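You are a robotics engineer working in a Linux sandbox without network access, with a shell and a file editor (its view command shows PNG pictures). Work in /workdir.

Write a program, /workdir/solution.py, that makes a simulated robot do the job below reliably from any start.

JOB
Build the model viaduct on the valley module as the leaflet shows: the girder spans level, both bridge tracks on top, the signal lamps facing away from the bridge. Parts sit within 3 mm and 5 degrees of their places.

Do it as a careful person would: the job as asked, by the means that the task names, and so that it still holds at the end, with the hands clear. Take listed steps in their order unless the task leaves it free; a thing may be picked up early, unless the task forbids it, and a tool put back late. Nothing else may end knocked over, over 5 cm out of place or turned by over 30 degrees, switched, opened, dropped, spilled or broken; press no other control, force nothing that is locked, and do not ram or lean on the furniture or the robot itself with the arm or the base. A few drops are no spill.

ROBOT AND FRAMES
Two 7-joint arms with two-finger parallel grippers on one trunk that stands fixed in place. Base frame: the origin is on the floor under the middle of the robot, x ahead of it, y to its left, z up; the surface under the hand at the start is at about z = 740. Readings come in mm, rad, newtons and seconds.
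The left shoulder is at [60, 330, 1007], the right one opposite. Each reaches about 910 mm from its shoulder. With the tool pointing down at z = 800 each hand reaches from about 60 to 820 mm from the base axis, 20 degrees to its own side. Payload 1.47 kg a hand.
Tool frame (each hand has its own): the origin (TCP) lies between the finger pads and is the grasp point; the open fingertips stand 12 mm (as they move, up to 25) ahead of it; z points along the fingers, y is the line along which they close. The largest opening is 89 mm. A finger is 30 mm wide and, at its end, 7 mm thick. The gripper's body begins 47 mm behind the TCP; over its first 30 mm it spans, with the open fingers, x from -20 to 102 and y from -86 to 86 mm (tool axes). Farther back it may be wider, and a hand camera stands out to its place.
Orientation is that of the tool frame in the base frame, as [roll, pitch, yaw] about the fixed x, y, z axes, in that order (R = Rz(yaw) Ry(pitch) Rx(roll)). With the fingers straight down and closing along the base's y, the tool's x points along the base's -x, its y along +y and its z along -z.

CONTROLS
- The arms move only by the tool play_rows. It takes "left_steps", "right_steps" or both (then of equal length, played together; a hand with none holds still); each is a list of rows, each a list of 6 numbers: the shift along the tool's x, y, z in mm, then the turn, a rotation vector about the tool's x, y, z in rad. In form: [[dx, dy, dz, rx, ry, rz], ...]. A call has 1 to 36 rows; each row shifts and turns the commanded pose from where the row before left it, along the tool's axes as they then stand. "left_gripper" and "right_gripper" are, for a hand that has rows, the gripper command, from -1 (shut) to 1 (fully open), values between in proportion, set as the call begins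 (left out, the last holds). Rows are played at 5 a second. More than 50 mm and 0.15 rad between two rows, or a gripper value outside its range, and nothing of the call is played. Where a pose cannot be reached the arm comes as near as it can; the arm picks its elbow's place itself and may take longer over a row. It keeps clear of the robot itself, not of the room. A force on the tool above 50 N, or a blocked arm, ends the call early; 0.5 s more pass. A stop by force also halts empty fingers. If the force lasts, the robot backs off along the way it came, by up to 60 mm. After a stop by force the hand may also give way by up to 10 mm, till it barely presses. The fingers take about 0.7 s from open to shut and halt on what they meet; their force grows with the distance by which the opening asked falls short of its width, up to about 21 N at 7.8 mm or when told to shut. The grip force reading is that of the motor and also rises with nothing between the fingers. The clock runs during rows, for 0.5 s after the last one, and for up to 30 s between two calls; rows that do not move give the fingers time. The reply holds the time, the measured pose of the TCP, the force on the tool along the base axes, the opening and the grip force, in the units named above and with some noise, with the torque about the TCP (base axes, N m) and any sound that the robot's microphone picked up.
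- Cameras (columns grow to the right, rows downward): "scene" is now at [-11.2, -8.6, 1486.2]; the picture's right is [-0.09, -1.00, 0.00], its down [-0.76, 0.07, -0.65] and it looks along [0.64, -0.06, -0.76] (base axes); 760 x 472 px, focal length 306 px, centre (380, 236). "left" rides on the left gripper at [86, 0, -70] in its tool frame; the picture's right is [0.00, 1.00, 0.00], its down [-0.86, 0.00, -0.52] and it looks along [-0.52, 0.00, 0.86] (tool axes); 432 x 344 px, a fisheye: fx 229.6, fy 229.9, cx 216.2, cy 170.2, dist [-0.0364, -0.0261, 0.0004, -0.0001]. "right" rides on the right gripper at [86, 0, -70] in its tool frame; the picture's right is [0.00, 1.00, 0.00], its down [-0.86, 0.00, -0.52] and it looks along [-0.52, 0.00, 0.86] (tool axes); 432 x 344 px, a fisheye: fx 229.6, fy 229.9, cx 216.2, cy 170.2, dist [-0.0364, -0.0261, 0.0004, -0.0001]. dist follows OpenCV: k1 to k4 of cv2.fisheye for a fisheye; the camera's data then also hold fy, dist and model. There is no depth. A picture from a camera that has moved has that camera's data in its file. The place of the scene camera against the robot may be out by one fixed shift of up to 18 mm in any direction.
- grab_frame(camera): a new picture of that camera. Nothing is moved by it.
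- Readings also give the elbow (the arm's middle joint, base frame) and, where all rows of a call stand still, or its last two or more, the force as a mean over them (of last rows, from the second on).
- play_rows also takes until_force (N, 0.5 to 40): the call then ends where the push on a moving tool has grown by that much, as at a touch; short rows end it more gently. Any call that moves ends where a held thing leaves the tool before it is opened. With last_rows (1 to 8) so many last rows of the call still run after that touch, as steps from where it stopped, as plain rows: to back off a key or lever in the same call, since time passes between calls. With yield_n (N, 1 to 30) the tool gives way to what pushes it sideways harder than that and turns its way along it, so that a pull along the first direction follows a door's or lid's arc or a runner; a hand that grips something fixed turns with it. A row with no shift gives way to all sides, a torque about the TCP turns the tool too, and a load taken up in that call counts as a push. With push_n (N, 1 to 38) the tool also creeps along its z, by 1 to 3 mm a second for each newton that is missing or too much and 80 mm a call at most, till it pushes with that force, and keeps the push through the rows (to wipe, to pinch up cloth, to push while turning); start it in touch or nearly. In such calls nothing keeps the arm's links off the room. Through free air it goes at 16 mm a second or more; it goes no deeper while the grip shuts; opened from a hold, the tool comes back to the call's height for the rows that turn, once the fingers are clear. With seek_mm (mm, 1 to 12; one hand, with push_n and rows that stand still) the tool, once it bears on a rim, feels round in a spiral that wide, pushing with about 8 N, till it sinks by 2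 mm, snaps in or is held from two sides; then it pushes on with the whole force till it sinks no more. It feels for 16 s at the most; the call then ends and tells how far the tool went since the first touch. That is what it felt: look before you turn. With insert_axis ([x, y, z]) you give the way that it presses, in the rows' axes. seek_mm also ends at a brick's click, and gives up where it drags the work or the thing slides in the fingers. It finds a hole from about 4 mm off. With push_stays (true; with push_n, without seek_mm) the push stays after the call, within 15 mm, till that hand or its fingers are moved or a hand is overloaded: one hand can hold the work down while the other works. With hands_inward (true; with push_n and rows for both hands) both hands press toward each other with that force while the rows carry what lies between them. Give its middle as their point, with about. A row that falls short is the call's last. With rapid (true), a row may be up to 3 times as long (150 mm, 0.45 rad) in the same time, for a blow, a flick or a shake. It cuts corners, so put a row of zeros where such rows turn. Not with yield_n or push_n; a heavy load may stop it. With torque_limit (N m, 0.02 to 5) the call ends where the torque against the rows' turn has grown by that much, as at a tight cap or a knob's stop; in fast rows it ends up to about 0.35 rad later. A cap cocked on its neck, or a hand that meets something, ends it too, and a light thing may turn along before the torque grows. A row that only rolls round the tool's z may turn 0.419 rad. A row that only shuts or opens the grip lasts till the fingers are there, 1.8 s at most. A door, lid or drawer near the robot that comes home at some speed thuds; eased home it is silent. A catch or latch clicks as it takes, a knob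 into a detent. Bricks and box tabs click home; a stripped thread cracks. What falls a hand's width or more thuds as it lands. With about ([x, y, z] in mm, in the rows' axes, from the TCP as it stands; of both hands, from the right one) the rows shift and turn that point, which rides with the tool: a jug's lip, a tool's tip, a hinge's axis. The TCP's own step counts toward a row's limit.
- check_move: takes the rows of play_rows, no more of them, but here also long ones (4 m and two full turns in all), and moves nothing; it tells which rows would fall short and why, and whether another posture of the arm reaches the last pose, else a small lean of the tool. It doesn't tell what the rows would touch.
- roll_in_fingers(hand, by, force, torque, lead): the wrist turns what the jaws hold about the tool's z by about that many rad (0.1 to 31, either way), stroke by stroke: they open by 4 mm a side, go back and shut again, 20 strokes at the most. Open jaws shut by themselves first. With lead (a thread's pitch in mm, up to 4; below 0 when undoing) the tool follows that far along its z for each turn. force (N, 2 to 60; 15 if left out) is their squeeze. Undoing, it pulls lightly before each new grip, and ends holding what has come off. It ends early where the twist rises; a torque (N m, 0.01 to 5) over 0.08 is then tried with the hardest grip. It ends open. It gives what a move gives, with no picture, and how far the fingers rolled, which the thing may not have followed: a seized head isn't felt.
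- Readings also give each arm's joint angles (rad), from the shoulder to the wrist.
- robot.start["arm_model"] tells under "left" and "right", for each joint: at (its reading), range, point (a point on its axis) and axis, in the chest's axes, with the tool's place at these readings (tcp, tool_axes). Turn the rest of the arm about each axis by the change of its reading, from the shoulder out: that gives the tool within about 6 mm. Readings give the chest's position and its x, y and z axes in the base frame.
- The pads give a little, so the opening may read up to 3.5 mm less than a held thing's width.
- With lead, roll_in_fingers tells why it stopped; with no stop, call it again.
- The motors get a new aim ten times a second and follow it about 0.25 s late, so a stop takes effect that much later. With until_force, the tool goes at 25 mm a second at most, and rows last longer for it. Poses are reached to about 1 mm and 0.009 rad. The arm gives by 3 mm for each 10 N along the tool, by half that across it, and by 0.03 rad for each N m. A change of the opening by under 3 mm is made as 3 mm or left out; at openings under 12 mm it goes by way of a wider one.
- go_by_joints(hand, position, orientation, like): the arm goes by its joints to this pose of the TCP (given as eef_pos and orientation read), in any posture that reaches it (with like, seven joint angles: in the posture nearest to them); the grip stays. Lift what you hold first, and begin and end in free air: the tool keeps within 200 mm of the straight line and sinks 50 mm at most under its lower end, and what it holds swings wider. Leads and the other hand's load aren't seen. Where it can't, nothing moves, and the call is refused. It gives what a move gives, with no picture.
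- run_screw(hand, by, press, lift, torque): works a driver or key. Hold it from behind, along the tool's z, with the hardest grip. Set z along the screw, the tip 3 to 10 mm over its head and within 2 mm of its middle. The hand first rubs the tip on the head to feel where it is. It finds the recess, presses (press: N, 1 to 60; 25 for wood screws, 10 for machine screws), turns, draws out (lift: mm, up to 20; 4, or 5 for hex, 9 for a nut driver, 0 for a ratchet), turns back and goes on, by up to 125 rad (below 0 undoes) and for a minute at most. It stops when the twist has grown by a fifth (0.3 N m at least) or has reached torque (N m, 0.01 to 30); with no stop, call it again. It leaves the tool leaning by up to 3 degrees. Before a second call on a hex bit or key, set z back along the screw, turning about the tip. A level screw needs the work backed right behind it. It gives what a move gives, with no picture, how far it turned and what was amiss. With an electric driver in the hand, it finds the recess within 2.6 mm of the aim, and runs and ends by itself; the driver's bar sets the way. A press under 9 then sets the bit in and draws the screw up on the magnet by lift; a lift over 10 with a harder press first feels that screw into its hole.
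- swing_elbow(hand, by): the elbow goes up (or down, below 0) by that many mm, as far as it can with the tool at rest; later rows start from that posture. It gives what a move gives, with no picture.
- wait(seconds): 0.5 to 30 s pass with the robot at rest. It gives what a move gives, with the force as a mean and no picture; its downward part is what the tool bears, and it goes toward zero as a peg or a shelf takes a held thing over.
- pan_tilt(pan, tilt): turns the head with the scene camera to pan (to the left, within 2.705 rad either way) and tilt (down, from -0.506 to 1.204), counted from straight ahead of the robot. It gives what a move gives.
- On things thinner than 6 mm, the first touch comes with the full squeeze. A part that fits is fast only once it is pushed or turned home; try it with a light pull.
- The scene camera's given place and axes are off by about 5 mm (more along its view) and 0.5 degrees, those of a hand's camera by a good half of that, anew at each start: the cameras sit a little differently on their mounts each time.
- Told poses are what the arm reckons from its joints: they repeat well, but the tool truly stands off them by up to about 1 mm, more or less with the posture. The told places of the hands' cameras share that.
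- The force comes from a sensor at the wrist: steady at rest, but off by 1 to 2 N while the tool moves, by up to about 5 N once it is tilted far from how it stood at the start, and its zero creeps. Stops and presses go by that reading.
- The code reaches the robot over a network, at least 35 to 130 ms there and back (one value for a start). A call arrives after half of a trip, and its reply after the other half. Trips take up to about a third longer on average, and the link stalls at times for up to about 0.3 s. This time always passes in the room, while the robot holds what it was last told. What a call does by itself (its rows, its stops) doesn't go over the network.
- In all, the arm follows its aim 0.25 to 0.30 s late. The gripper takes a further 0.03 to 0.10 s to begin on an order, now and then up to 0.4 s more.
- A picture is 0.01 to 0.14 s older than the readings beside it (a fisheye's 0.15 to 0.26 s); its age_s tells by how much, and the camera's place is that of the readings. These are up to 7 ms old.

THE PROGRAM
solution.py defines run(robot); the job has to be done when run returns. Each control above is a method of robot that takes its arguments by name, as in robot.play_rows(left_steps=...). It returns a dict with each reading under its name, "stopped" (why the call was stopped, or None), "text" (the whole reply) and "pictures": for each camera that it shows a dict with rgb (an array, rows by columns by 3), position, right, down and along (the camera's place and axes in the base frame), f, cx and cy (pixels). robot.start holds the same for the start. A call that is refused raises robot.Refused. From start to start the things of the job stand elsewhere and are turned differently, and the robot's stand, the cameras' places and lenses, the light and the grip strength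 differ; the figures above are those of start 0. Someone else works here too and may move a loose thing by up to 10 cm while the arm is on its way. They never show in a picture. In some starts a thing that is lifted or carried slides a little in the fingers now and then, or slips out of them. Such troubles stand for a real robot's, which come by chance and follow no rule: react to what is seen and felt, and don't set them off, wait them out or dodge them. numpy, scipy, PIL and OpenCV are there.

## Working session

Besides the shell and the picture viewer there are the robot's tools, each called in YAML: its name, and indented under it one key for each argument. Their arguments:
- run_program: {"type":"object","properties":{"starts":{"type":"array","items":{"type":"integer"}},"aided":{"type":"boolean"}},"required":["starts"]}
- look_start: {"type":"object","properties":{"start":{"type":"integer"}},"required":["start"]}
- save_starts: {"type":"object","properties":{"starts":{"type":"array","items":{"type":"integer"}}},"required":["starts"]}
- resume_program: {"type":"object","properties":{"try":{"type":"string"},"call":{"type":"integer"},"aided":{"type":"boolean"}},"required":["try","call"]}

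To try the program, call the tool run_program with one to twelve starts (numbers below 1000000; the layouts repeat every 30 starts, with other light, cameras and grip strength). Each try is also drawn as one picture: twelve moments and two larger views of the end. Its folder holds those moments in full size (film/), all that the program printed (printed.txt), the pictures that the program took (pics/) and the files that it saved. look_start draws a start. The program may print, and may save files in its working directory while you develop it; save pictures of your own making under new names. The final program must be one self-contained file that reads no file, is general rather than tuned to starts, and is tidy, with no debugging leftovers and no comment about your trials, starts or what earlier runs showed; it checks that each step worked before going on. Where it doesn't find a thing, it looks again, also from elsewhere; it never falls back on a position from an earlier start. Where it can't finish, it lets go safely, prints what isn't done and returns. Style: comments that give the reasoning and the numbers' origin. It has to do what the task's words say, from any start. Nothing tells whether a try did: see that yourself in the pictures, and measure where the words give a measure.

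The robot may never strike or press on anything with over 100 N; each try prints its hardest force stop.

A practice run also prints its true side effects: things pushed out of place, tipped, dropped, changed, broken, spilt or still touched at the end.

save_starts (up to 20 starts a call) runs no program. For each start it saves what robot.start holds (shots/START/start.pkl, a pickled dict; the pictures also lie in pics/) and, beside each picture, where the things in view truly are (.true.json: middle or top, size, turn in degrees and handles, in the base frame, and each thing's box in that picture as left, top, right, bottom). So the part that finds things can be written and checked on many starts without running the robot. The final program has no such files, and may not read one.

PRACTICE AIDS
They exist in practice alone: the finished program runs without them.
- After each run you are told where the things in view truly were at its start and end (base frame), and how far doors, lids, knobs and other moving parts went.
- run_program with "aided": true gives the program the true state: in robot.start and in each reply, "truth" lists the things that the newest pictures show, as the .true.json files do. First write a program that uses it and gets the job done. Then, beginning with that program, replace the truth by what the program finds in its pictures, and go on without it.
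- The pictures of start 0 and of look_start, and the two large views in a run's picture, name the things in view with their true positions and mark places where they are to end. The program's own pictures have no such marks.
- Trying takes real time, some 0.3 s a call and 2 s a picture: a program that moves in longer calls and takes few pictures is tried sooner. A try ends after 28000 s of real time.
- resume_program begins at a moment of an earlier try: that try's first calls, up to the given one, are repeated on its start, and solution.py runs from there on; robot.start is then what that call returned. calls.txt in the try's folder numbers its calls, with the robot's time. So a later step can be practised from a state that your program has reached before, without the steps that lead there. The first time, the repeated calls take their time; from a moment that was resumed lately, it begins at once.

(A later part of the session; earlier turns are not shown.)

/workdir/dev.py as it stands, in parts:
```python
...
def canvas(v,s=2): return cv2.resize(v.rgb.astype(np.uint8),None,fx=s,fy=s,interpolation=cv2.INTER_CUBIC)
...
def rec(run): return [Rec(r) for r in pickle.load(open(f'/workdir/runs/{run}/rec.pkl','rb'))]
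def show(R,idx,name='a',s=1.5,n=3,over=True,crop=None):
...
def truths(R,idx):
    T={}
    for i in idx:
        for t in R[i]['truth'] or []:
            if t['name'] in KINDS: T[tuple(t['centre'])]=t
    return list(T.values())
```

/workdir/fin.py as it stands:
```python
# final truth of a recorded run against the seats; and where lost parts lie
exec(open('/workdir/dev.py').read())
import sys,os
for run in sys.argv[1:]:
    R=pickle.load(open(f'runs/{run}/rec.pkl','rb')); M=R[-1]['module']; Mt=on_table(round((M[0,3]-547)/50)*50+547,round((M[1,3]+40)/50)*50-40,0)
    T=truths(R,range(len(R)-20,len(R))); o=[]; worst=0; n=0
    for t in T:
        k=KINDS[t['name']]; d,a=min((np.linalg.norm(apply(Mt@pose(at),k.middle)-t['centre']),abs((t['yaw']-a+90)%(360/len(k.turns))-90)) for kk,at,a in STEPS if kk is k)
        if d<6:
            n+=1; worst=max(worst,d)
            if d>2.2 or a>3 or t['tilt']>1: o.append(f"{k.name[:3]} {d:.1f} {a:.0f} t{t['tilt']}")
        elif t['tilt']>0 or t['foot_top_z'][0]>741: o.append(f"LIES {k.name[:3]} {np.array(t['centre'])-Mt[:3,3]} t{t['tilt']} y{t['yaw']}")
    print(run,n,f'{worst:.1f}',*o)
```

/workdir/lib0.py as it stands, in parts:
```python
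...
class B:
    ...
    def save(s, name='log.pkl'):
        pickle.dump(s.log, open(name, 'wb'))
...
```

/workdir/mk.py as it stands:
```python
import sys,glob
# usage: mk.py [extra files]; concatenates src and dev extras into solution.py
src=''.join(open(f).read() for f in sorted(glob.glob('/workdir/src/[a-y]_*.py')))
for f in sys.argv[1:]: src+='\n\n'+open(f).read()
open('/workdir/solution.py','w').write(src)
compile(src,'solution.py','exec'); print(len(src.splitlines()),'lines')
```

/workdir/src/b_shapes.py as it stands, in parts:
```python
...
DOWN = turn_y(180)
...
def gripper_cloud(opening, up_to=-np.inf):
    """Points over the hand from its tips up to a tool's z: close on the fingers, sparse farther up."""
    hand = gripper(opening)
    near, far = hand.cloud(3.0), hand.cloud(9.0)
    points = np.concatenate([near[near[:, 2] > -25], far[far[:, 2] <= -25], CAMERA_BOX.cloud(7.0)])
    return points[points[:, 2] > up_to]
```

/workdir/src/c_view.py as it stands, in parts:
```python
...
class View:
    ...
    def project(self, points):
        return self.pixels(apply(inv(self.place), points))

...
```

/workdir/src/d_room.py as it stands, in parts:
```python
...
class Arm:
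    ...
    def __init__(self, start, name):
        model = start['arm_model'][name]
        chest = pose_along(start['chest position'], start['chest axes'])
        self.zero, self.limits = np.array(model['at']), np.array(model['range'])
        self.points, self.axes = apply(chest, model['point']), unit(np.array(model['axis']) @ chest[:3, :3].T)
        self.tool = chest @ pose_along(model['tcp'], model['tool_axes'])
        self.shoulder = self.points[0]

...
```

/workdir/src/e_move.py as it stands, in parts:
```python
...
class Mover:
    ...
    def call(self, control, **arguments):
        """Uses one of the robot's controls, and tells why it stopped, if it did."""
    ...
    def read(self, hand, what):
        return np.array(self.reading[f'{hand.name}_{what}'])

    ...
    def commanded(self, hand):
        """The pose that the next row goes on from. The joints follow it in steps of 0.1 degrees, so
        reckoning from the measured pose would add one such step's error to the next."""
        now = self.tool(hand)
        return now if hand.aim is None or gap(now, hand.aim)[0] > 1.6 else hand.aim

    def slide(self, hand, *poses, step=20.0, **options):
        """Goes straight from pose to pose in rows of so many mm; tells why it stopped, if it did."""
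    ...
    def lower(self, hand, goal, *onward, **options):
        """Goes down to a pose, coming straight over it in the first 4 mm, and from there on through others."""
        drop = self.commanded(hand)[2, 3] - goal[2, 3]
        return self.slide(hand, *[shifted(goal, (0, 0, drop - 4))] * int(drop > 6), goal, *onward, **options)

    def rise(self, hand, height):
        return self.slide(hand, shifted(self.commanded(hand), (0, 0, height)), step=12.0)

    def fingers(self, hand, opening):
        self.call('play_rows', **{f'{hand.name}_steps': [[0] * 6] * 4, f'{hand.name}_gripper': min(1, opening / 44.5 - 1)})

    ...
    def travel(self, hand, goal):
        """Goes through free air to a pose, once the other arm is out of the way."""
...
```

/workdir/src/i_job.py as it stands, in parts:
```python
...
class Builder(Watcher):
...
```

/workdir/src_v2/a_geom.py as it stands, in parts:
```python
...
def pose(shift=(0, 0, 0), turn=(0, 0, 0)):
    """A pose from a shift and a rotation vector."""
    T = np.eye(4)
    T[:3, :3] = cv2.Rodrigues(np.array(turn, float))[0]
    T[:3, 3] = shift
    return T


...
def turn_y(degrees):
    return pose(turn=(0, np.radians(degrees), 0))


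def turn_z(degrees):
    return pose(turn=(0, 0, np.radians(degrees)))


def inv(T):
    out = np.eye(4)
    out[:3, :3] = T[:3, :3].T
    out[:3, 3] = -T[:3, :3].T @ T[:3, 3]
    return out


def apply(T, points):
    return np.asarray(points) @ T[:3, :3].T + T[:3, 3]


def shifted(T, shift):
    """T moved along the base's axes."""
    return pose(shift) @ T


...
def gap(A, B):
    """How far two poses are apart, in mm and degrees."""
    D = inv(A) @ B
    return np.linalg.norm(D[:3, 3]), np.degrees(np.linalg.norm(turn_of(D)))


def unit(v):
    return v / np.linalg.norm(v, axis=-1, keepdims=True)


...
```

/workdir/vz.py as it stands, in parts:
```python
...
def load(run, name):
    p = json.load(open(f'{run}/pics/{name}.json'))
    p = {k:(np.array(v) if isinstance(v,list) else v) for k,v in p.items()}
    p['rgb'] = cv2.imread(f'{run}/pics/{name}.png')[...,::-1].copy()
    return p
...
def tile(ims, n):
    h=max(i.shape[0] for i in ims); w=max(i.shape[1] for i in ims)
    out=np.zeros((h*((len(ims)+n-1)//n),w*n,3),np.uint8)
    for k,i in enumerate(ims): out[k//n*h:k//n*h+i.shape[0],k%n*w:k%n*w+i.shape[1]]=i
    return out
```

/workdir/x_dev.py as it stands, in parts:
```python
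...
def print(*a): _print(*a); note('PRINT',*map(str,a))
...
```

```bash
cd /workdir; R=$(ls runs | grep ^023); python3 fin.py $R; python3 notes.py $R | sed 's/<Not done.*//; s/\(P \)\{3,\}/P+ /g' | cut -c1-1300; cat > t32.py <<'EOF'
exec(open('/workdir/dev.py').read())
import sys
# for each run: the two views that show a true place best, late in the run
ims=[]
for run,c,upto in eval(sys.argv[1]):
    R=rec(run); c=np.array(c,float); idx=[i for i in range(len(R))[:upto][-60:]]
    def q(i):
        p=R[i]['pic']; d=c-np.array(p['position']); return np.linalg.norm(d)+(1e3 if unit(d)@p['along']<0.75 else 0)
    best=sorted(idx,key=q); pick=[best[0]]+[i for i in best if gap(R[i]['tool'],R[best[0]]['tool'])[1]>50][:1]
    for i in pick:
        v=R[i]['view']; im=canvas(v,2); p=v.project(c)*2
        im=np.ascontiguousarray(cv2.getRectSubPix(im,(380,380),tuple(map(float,p)))[::-1,::-1]); cv2.putText(im,f'{run[-2:]} #{i}',(5,20),0,.7,(0,255,255),2); ims.append(im)
vz.save('a',vz.tile(ims,4))
EOF
python3 t32.py "[('023_start36',(621,146,746),None),('023_start37',(684,408,760),None),('023_start38',(595,333,751),None),('023_start39',(739,225,752),None),('023_start40',(790,174,751),None),('023_start41',(689,467,754),None)]"
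```

```text
023_start36 12 1.4 LIES sig [-26. 236.   6.] t96 y0.0
023_start37 3 1.1 LIES tal [ 37. 448.  20.] t78 y-130.0 LIES med [-139.  363.   15.] t83 y114.0
023_start38 3 1.0 LIES tal [-52. 373.  11.] t89 y-155.0
023_start39 1 0.5 LIES abu [ 92. 265.  12.] t90 y143.0
023_start40 3 0.5 LIES tal [143. 264.  11.] t89 y-138.0
023_start41 0 0.0 LIES abu [ 92. 507.  14.] t87 y90.0
start36: <S > . abur24/20T#28 . . <DROP short pier [647.0 -373.0 878.0]> <the short pier slipped out of the fingers#44> <S > . . medl38/10T#77 <DROP medium pier [764.0 282.0 930.0]> <the medium pier slipped out of the fingers#80> <S med0.76[-1.0,0.0,0.0] 0.77> medl38/10T#102 SLID['0.1 -1.1 0.8'] medl38/45T#108 SLID['1.2 0.7 -1.6'] . . . . . . . <DROP bridge track [644.0 -178.0 932.0]> <the bridge track slipped out of the fingers#163> <S gir[0.2 0.4]0.50T gir[0.0 0.3]0.54T gir0.53[-0.1,-0.8,0.6] bri0.52[-0.0,-0.8,0.6] gir0.54[0.0,0.6,0.8] P+ 0.60 0.54 0.59 0.57 0.54 0.54 0.59 0.59> <not found: bridge track#226> <S tal[2.4 2.0]0.49T med[0.7 1.2]0.51T gir0.53[-0.1,0.9,0.4] bri0.51[0.0,1.0,-0.0] gir0.53[0.0,-0.9,0.5] bri0.48[0.0,-0.8,0.6] P+ 0.61 0.61 0.50 0.50 0.48 0.39 0.63 0.50 0.50> <not found: bridge track#286> <S tal[0.6 0.4]0.50T med[1.6 0.4]0.50T gir0.55[-0.0,-0.9,0.4] gir0.48[-0.0,-1.0,-0.1] gir0.66[-0.0,0.9,-0.4] P+ 0.59 0.58 0.56 0.58 0.50 0.50 0.60 0.51 0.50 0.50> <not found: girder span, bridge track#345> <S tal[0.9 1.3]0.47T med[1.5 0.9]0.48T bri0.49[-0.0,-0.8,0.6] gir0.47 gir0.54[0.0,-0.9,0.4] gir0.47 gir0.47 P+ 0.61 0.59 0.58 0.57 0.54 0.55 0.53 0.53 0.50 0.50 0.56 0.52 0.51 0.51> <not found: bridge track#418> <S gir[0.5 0.6]0.51T gir[0.8 0.3]0.48T gir0.47[0.1,-0.8,-0
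start37: <S > abul24/10T#21 . abur38/10T#34 <DROP abutment [677.0 -427.0 863.0]> <the abutment slipped out of the fingers#37> <S abu0.67[1.0,0.0,-0.1] abu0.61[1.0,0.0,-0.1] P+ 0.60 0.60 0.60 0.59> abur38/30T#70 conf [0.56, 0.49] SLID['-2.2 0.1 -0.4'] hold 0.4 LEFT(-0.5 -0.4 3.4|2.0 -4.4 -0.5|0.58) LEFT(-0.4 -0.2 -0.3|2.0 -3.3 -0.1|0.53) <the abutment did not stay where it was put#78> <S abu0.84[1.0,-0.0,-0.0] 0.82> abul38/10T#100 hold 0.42 <the abutment slipped out of the fingers#103> <S abu0.84[1.0,-0.0,-0.0] 0.85> abul38/10T#125 hold 0.43 LEFT(0.5 2.4 -1.0|-1.2 -0.4 -0.4|0.79) abul38/30T#131 SLID['-0.6 0.5 -3.0'] abur38/0#137 SLID['-0.3 0.8 0.5'] shor24/10#144 SLID['-0.1 1.2 -2.1'] . <the tall pier slipped out of the fingers#153> <S med0.80[-1.0,-0.0,0.1] tal0.47 tal0.82[1.0,-0.0,0.2] P+ 0.83 0.52 0.42 0.80> <no tall pier lies within reach#190> <S med0.80[1.0,0.0,0.1] tal0.48 tal0.84[1.0,-0.0,0.2] P+ 0.80 0.51 0.43 0.70> <no tall pier lies within reach#227> <S med0.80[-1.0,-0.0,0.1] tal0.47 tal0.81[1.0,0.0,0.2] P+ 0.80 0.47 0.42 0.76> <no tall pier lies within reach#264> <S med0.81[1.0,-0.0,0.1] tal0.85[1.0,-0.0,0.2] P+ 0.79 0.71> <no tall pier lies within reach> 
start38: <S > . . . . <DROP tall pier [528.0 297.0 915.0]> <the tall pier slipped out of the fingers#45> <S tal0.81[-1.0,0.0,0.0] 0.77> <no tall pier lies within reach#67> <S tal0.80[1.0,0.0,0.0] 0.72> <no tall pier lies within reach#89> <S tal0.79[-1.0,0.0,0.0] 0.71> <no tall pier lies within reach#111> <S tal0.81[1.0,0.0,0.0] 0.74> <no tall pier lies within reach> 
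start39: <S > abul38/30T#21 <DROP abutment [766.0 225.0 848.0]> <the abutment slipped out of the fingers#24> <S abu0.82[-1.0,0.0,-0.0] 0.85> abur38/10T#46 . <no abutment lies within reach#63> <S abu0.83[-1.0,0.0,-0.0] 0.84> <no abutment lies within reach#85> <S abu0.83[-1.0,0.0,-0.0] 0.85> <no abutment lies within reach#107> <S abu0.83[-1.0,0.0,-0.0] 0.86> <no abutment lies within reach> 
start40: <S > abul38/0T#21 <DROP abutment [592.0 199.0 894.0]> <the abutment slipped out of the fingers#24> <S > abul38/0T#44 . . <DROP abutment [652.0 -248.0 928.0]> <the abutment slipped out of the fingers#60> <S 0.78> . shor24/10#88 SLID['-0.8 -2.0 -0.6'] . <DROP tall pier [782.0 203.0 960.0]> <the tall pier slipped out of the fingers#97> <S tal0.76[1.0,0.0,0.0] 0.78> <no tall pier lies within reach#119> <S tal0.75[1.0,-0.0,0.0] 0.77> <no tall pier lies within reach#141> <S tal0.73[-1.0,0.0,0.0] 0.77> <no tall pier lies within reach#163> <S tal0.74[-1.0,0.0,0.0] 0.75> <no tall pier lies within reach> 
start41: <S > abul24/0T#21 <DROP abutment [677.0 379.0 887.0]> <the abutment slipped out of the fingers#24> <S abu0.54[-1.0,-0.0,0.1] abu0.48[1.0,-0.0,-0.2] abu0.48 abu0.47 P+ 0.43 0.44 0.49 0.46 0.42 0.43 0.54 0.47> <not found: abutment#93> <S abu0.54[1.0,-0.1,-0.0] abu0.49 P+ 0.45 0.46 0.50 0.37> <not found: abutment#155> <S abu0.55[1.0,-0.1,-0.0] abu0.49[-1.0,0.1,0.0] abu0.49 abu0.50 P+ 0.45 0.42 0.46 0.47 0.32 0.30 0.50 0.47> <not found: abutment#225> <S abu0.57[-1.0,-0.0,0.1] abu0.49 P+ 0.49 0.40 0.53 0.51> <not found: abutment> 
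```

View /workdir/v/a.png

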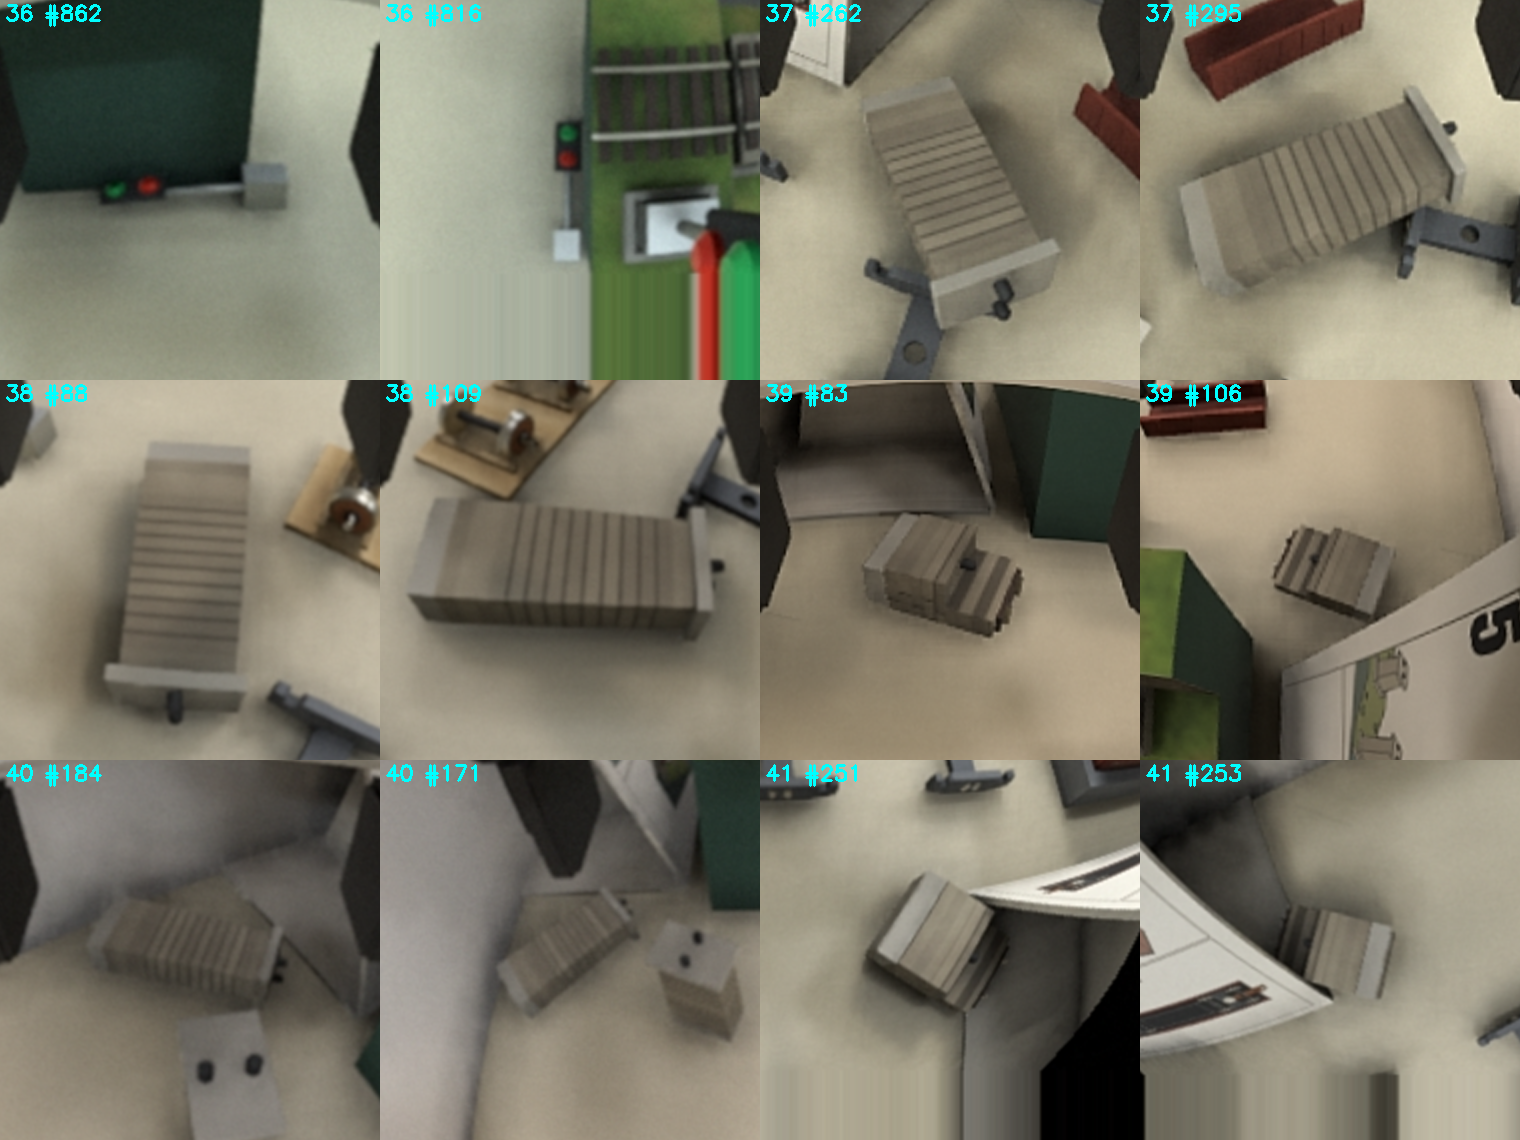

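```bash
cd /workdir && python3 - <<'EOF'
import pickle
for run,i in (('023_start38',46),('023_start39',64),('023_start40',98),('023_start41',25),('023_start37',154)):
    R=pickle.load(open(f'/workdir/runs/{run}/rec.pkl','rb')); print(run,R[i]['call'])
EOF
cat > x_t.py <<'EOF'
import pickle
def run(robot):
    print([k for k in robot.start if 'model' in k or 'chest' in k])
    st=dict(pickle.load(open('/workdir/shots/8/start.pkl','rb')) if 0 else {},**robot.start); robot.start=st
    b=Builder(robot); h=b.hands[0]; b.hands[1].parked=True; b.fingers(h,0)
    def pier():
        return [t for t in robot.grab_frame(camera='left')['truth'] if t['name']=='tall stone pier'][0]
    c=np.array([595,333,751.])
    for lean,d,press in ((0,(30,0,0),1.5),(35,(0,-30,0),1.5),(-35,(-30,0,0),1.5),(0,(0,30,0),0)):
        R=turn_z(0)@DOWN@turn_y(lean); P=gripper_cloud(0,0)@R[:3,:3].T; low=P[P[:,2]<P[:,2].min()+.5].mean(0)
        T=pose(c+(0,0,10)-low)@R
        b.travel(h,shifted(T,(0,0,130))); b.lower(h,shifted(T,(0,0,8)),step=8.)
        b.lower(h,shifted(T,(0,0,-5)),step=1.2,until_force=4); b.call('wait',seconds=.5); f0=b.read(h,'wrist_force'); N=b.commanded(h)
        b.slide(h,shifted(N,(0,0,-press)),shifted(N,np.array(d)+(0,0,-press)),step=4.); f=b.read(h,'wrist_force'); b.rise(h,130)
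        t=pier(); print(lean,d,round(N[2,3]-T[2,3],1),f0,f,np.array(t['centre'])-c,t['yaw']); c=np.array(t['centre'],float)
def note(*a): pass
EOF
python3 mk.py x_t.py
```

```text
023_start38 186
023_start39 248
023_start40 380
023_start41 97
023_start37 602
1827 lines
```

resume_program:
  try: "023_start38"
  call: 186
  aided: true

```text
start 38: the program crashed; ended at 287 s after 1 calls; force stops 0; side effects: none; picture: runs/024_start38/film.png
truly, at the start (base frame, mm): short stone pier middle [642.0, -318.0, 774.0], turned 44.0 degrees; tall stone pier middle [532.0, 300.0, 790.0], turned -159.0 degrees; medium stone pier middle [743.0, 241.0, 782.0], turned 4.0 degrees; stone abutment middle [728.0, 321.0, 770.0], turned -138.0 degrees; bridge track middle [492.0, 81.0, 745.0], turned -92.0 degrees; track signal middle [568.0, 238.0, 781.0], turned -171.0 degrees; stone abutment middle [495.0, -324.0, 770.0], turned -51.0 degrees; bridge track middle [484.0, -141.0, 745.0], turned -88.0 degrees; track signal middle [574.0, -325.0, 781.0], turned 166.0 degrees; girder span middle [554.0, 147.0, 750.0], turned -85.0 degrees; girder span middle [550.0, 18.0, 750.0], turned -89.0 degrees; girder span middle [542.0, -140.0, 750.0], turned -96.0 degrees; girder span middle [753.0, -355.0, 750.0], turned -43.0 degrees; valley module middle [647.0, -40.0, 808.0], turned -90.0 degrees; wheelset middle [530.0, 374.0, 754.0], turned -90.0 degrees; viaduct leaflet middle [782.0, -40.0, 885.0], turned -90.0 degrees
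truly, at the end (base frame, mm): short stone pier middle [647.0, 47.0, 820.0], turned 90.0 degrees; tall stone pier middle [595.0, 333.0, 751.0], turned -155.0 degrees; medium stone pier middle [743.0, 241.0, 782.0], turned 4.0 degrees; stone abutment middle [647.0, 136.0, 842.0], turned 91.0 degrees; bridge track middle [492.0, 81.0, 745.0], turned -92.0 degrees; track signal middle [568.0, 238.0, 781.0], turned -171.0 degrees; stone abutment middle [647.0, -216.0, 842.0], turned -90.0 degrees; bridge track middle [484.0, -141.0, 745.0], turned -88.0 degrees; track signal middle [574.0, -325.0, 781.0], turned 166.0 degrees; girder span middle [554.0, 147.0, 750.0], turned -85.0 degrees; girder span middle [550.0, 18.0, 750.0], turned -89.0 degrees; girder span middle [542.0, -140.0, 750.0], turned -96.0 degrees; girder span middle [753.0, -355.0, 750.0], turned -43.0 degrees; wheelset middle [530.0, 374.0, 754.0], turned -90.0 degrees; wheelset middle [530.0, 418.0, 754.0], turned -90.0 degrees; wheelset holder middle [530.0, 440.0, 743.0], turned -90.0 degrees
['chest position', 'chest axes', 'arm_model']
Traceback (most recent call last):
  File "solution.py", line 1823, in run
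    b.travel(h,shifted(T,(0,0,130))); b.lower(h,shifted(T,(0,0,8)),step=8.)
    ~~~~~~~~^^^^^^^^^^^^^^^^^^^^^^^^
  File "solution.py", line 786, in travel
    route = self.clear_route(hand, goal, refused)
  File "solution.py", line 771, in clear_route
    raise Trouble(f'no clear way for the {hand.name} hand')
<run_path>.Trouble: no clear way for the left hand
```

```bash
cd /workdir && sed -i 's/R=turn_z(0)@DOWN/R=turn_z(90)@DOWN/' x_t.py && python3 mk.py x_t.py
```

```text
1827 lines
```

resume_program:
  try: "023_start38"
  call: 186
  aided: true

```text
start 38: the program ran to its end; ended at 344 s after 29 calls; force stops 1, the hardest at 54 N; side effects: none; picture: runs/025_start38/film.png
truly, at the start (base frame, mm): short stone pier middle [642.0, -318.0, 774.0], turned 44.0 degrees; tall stone pier middle [532.0, 300.0, 790.0], turned -159.0 degrees; medium stone pier middle [743.0, 241.0, 782.0], turned 4.0 degrees; stone abutment middle [728.0, 321.0, 770.0], turned -138.0 degrees; bridge track middle [492.0, 81.0, 745.0], turned -92.0 degrees; track signal middle [568.0, 238.0, 781.0], turned -171.0 degrees; stone abutment middle [495.0, -324.0, 770.0], turned -51.0 degrees; bridge track middle [484.0, -141.0, 745.0], turned -88.0 degrees; track signal middle [574.0, -325.0, 781.0], turned 166.0 degrees; girder span middle [554.0, 147.0, 750.0], turned -85.0 degrees; girder span middle [550.0, 18.0, 750.0], turned -89.0 degrees; girder span middle [542.0, -140.0, 750.0], turned -96.0 degrees; girder span middle [753.0, -355.0, 750.0], turned -43.0 degrees; valley module middle [647.0, -40.0, 808.0], turned -90.0 degrees; wheelset middle [530.0, 374.0, 754.0], turned -90.0 degrees; viaduct leaflet middle [782.0, -40.0, 885.0],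 turned -90.0 degrees
truly, at the end (base frame, mm): short stone pier middle [647.0, 47.0, 820.0], turned 90.0 degrees; tall stone pier middle [622.0, 306.0, 751.0], turned -155.0 degrees; medium stone pier middle [743.0, 241.0, 782.0], turned 4.0 degrees; stone abutment middle [647.0, 136.0, 842.0], turned 91.0 degrees; bridge track middle [492.0, 81.0, 745.0], turned -92.0 degrees; track signal middle [568.0, 238.0, 781.0], turned -171.0 degrees; stone abutment middle [647.0, -216.0, 842.0], turned -90.0 degrees; bridge track middle [484.0, -141.0, 745.0], turned -88.0 degrees; track signal middle [574.0, -325.0, 781.0], turned 166.0 degrees; girder span middle [554.0, 147.0, 750.0], turned -85.0 degrees; girder span middle [550.0, 18.0, 750.0], turned -89.0 degrees; girder span middle [542.0, -140.0, 750.0], turned -96.0 degrees; girder span middle [753.0, -355.0, 750.0], turned -43.0 degrees; truck frame middle [640.0, 400.0, 748.0], turned -90.0 degrees; wheelset middle [530.0, 374.0, 754.0], turned -90.0 degrees; wheelset middle [530.0, 418.0, 754.0], turned -90.0 degrees
['chest position', 'chest axes', 'arm_model']
0 (30, 0, 0) -1.5 [0.2 0.  0.2] [-1.3 -0.3  4. ] [27.  0.  0.] -155.0
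35 (0, -30, 0) -1.7 [ 0.  -0.1  0.4] [-0.1  1.   3.3] [  0. -28.   0.] -155.0
-35 (-30, 0, 0) 64.7 [0.3 2.  2.6] [3.3 3.3 4.5] [0. 0. 0.] -155.0
0 (0, 30, 0) -1.6 [-0.1 -0.7 -0.3] [-0.1 -0.5 -0.2] [0. 1. 0.] -155.0
```

```bash
cd /workdir && python3 notes.py 023_start36 | sed 's/<Not done.*//; s/\(P \)\{3,\}/P+ /g' | grep -o "<not found: bridge track#[5-9].*" | cut -c1-1200; python3 - <<'EOF'
exec(open('/workdir/dev.py').read())
R=rec('023_start36'); M=R[170]['module']
for t in truths(R,range(163,183)):
    if t['name'] in('bridge track','girder span'): print(t['name'],apply(inv(M),np.array(t['centre'],float)),t['tilt'],t['yaw'])
show(R,[176,177,183,184,185,186],s=1.2,n=3)
EOF
```

```text
<not found: bridge track#552> <S gir[0.3 0.5]0.53T gir[0.9 0.3]0.52T P+ 0.80> . . <DROP signal [558.0 164.0 878.0]> <the signal slipped out of the fingers#594> <S sig0.49 P+ 0.50 0.41> sigr8/20T#627 sigl14/0#633 SLID['1.0 -0.1 -0.4'] sigr8/20T#640 near 0.28 <another part, the signal, has been moved#641> <S sig0.48 sig0.47 P+ 0.40 0.32 0.52 0.45> <not found: signal#699> <S sig0.51[1.0,0.2,-0.1] sig0.48[-1.0,-0.2,-0.1] P+ 0.50 0.50 0.52 0.59> <no signal lies within reach#730> <S sig0.49[-1.0,-0.2,-0.0] sig0.54[-0.8,0.6,0.0] P+ 0.55 0.51 0.53 0.54> <no signal lies within reach#771> <S sig0.50 sig0.51[-1.0,-0.2,-0.1] sig0.49[-1.0,-0.2,-0.0] sig0.49[-0.7,-0.7,0.0] P+ 0.39 0.37 0.61 0.48 0.49 0.51 0.62 0.57> <no signal lies within reach#823> <S sig0.48[-1.0,0.1,-0.1] sig0.70[1.0,0.1,-0.1] P+ 0.53 0.55 0.73> <no signal lies within reach> 
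bridge track [  1.2  87.4 128. ] 0 -90.0
bridge track [  6.6 -87.6 132. ] 12 -95.0
girder span [  1.2 130.4 118. ] 0 90.0
girder span [  0.3  43.4 118. ] 0 -90.0
girder span [  0.5 -44.6 118. ] 0 -90.0
girder span [   0.6 -132.6  118. ] 0 -90.0
```

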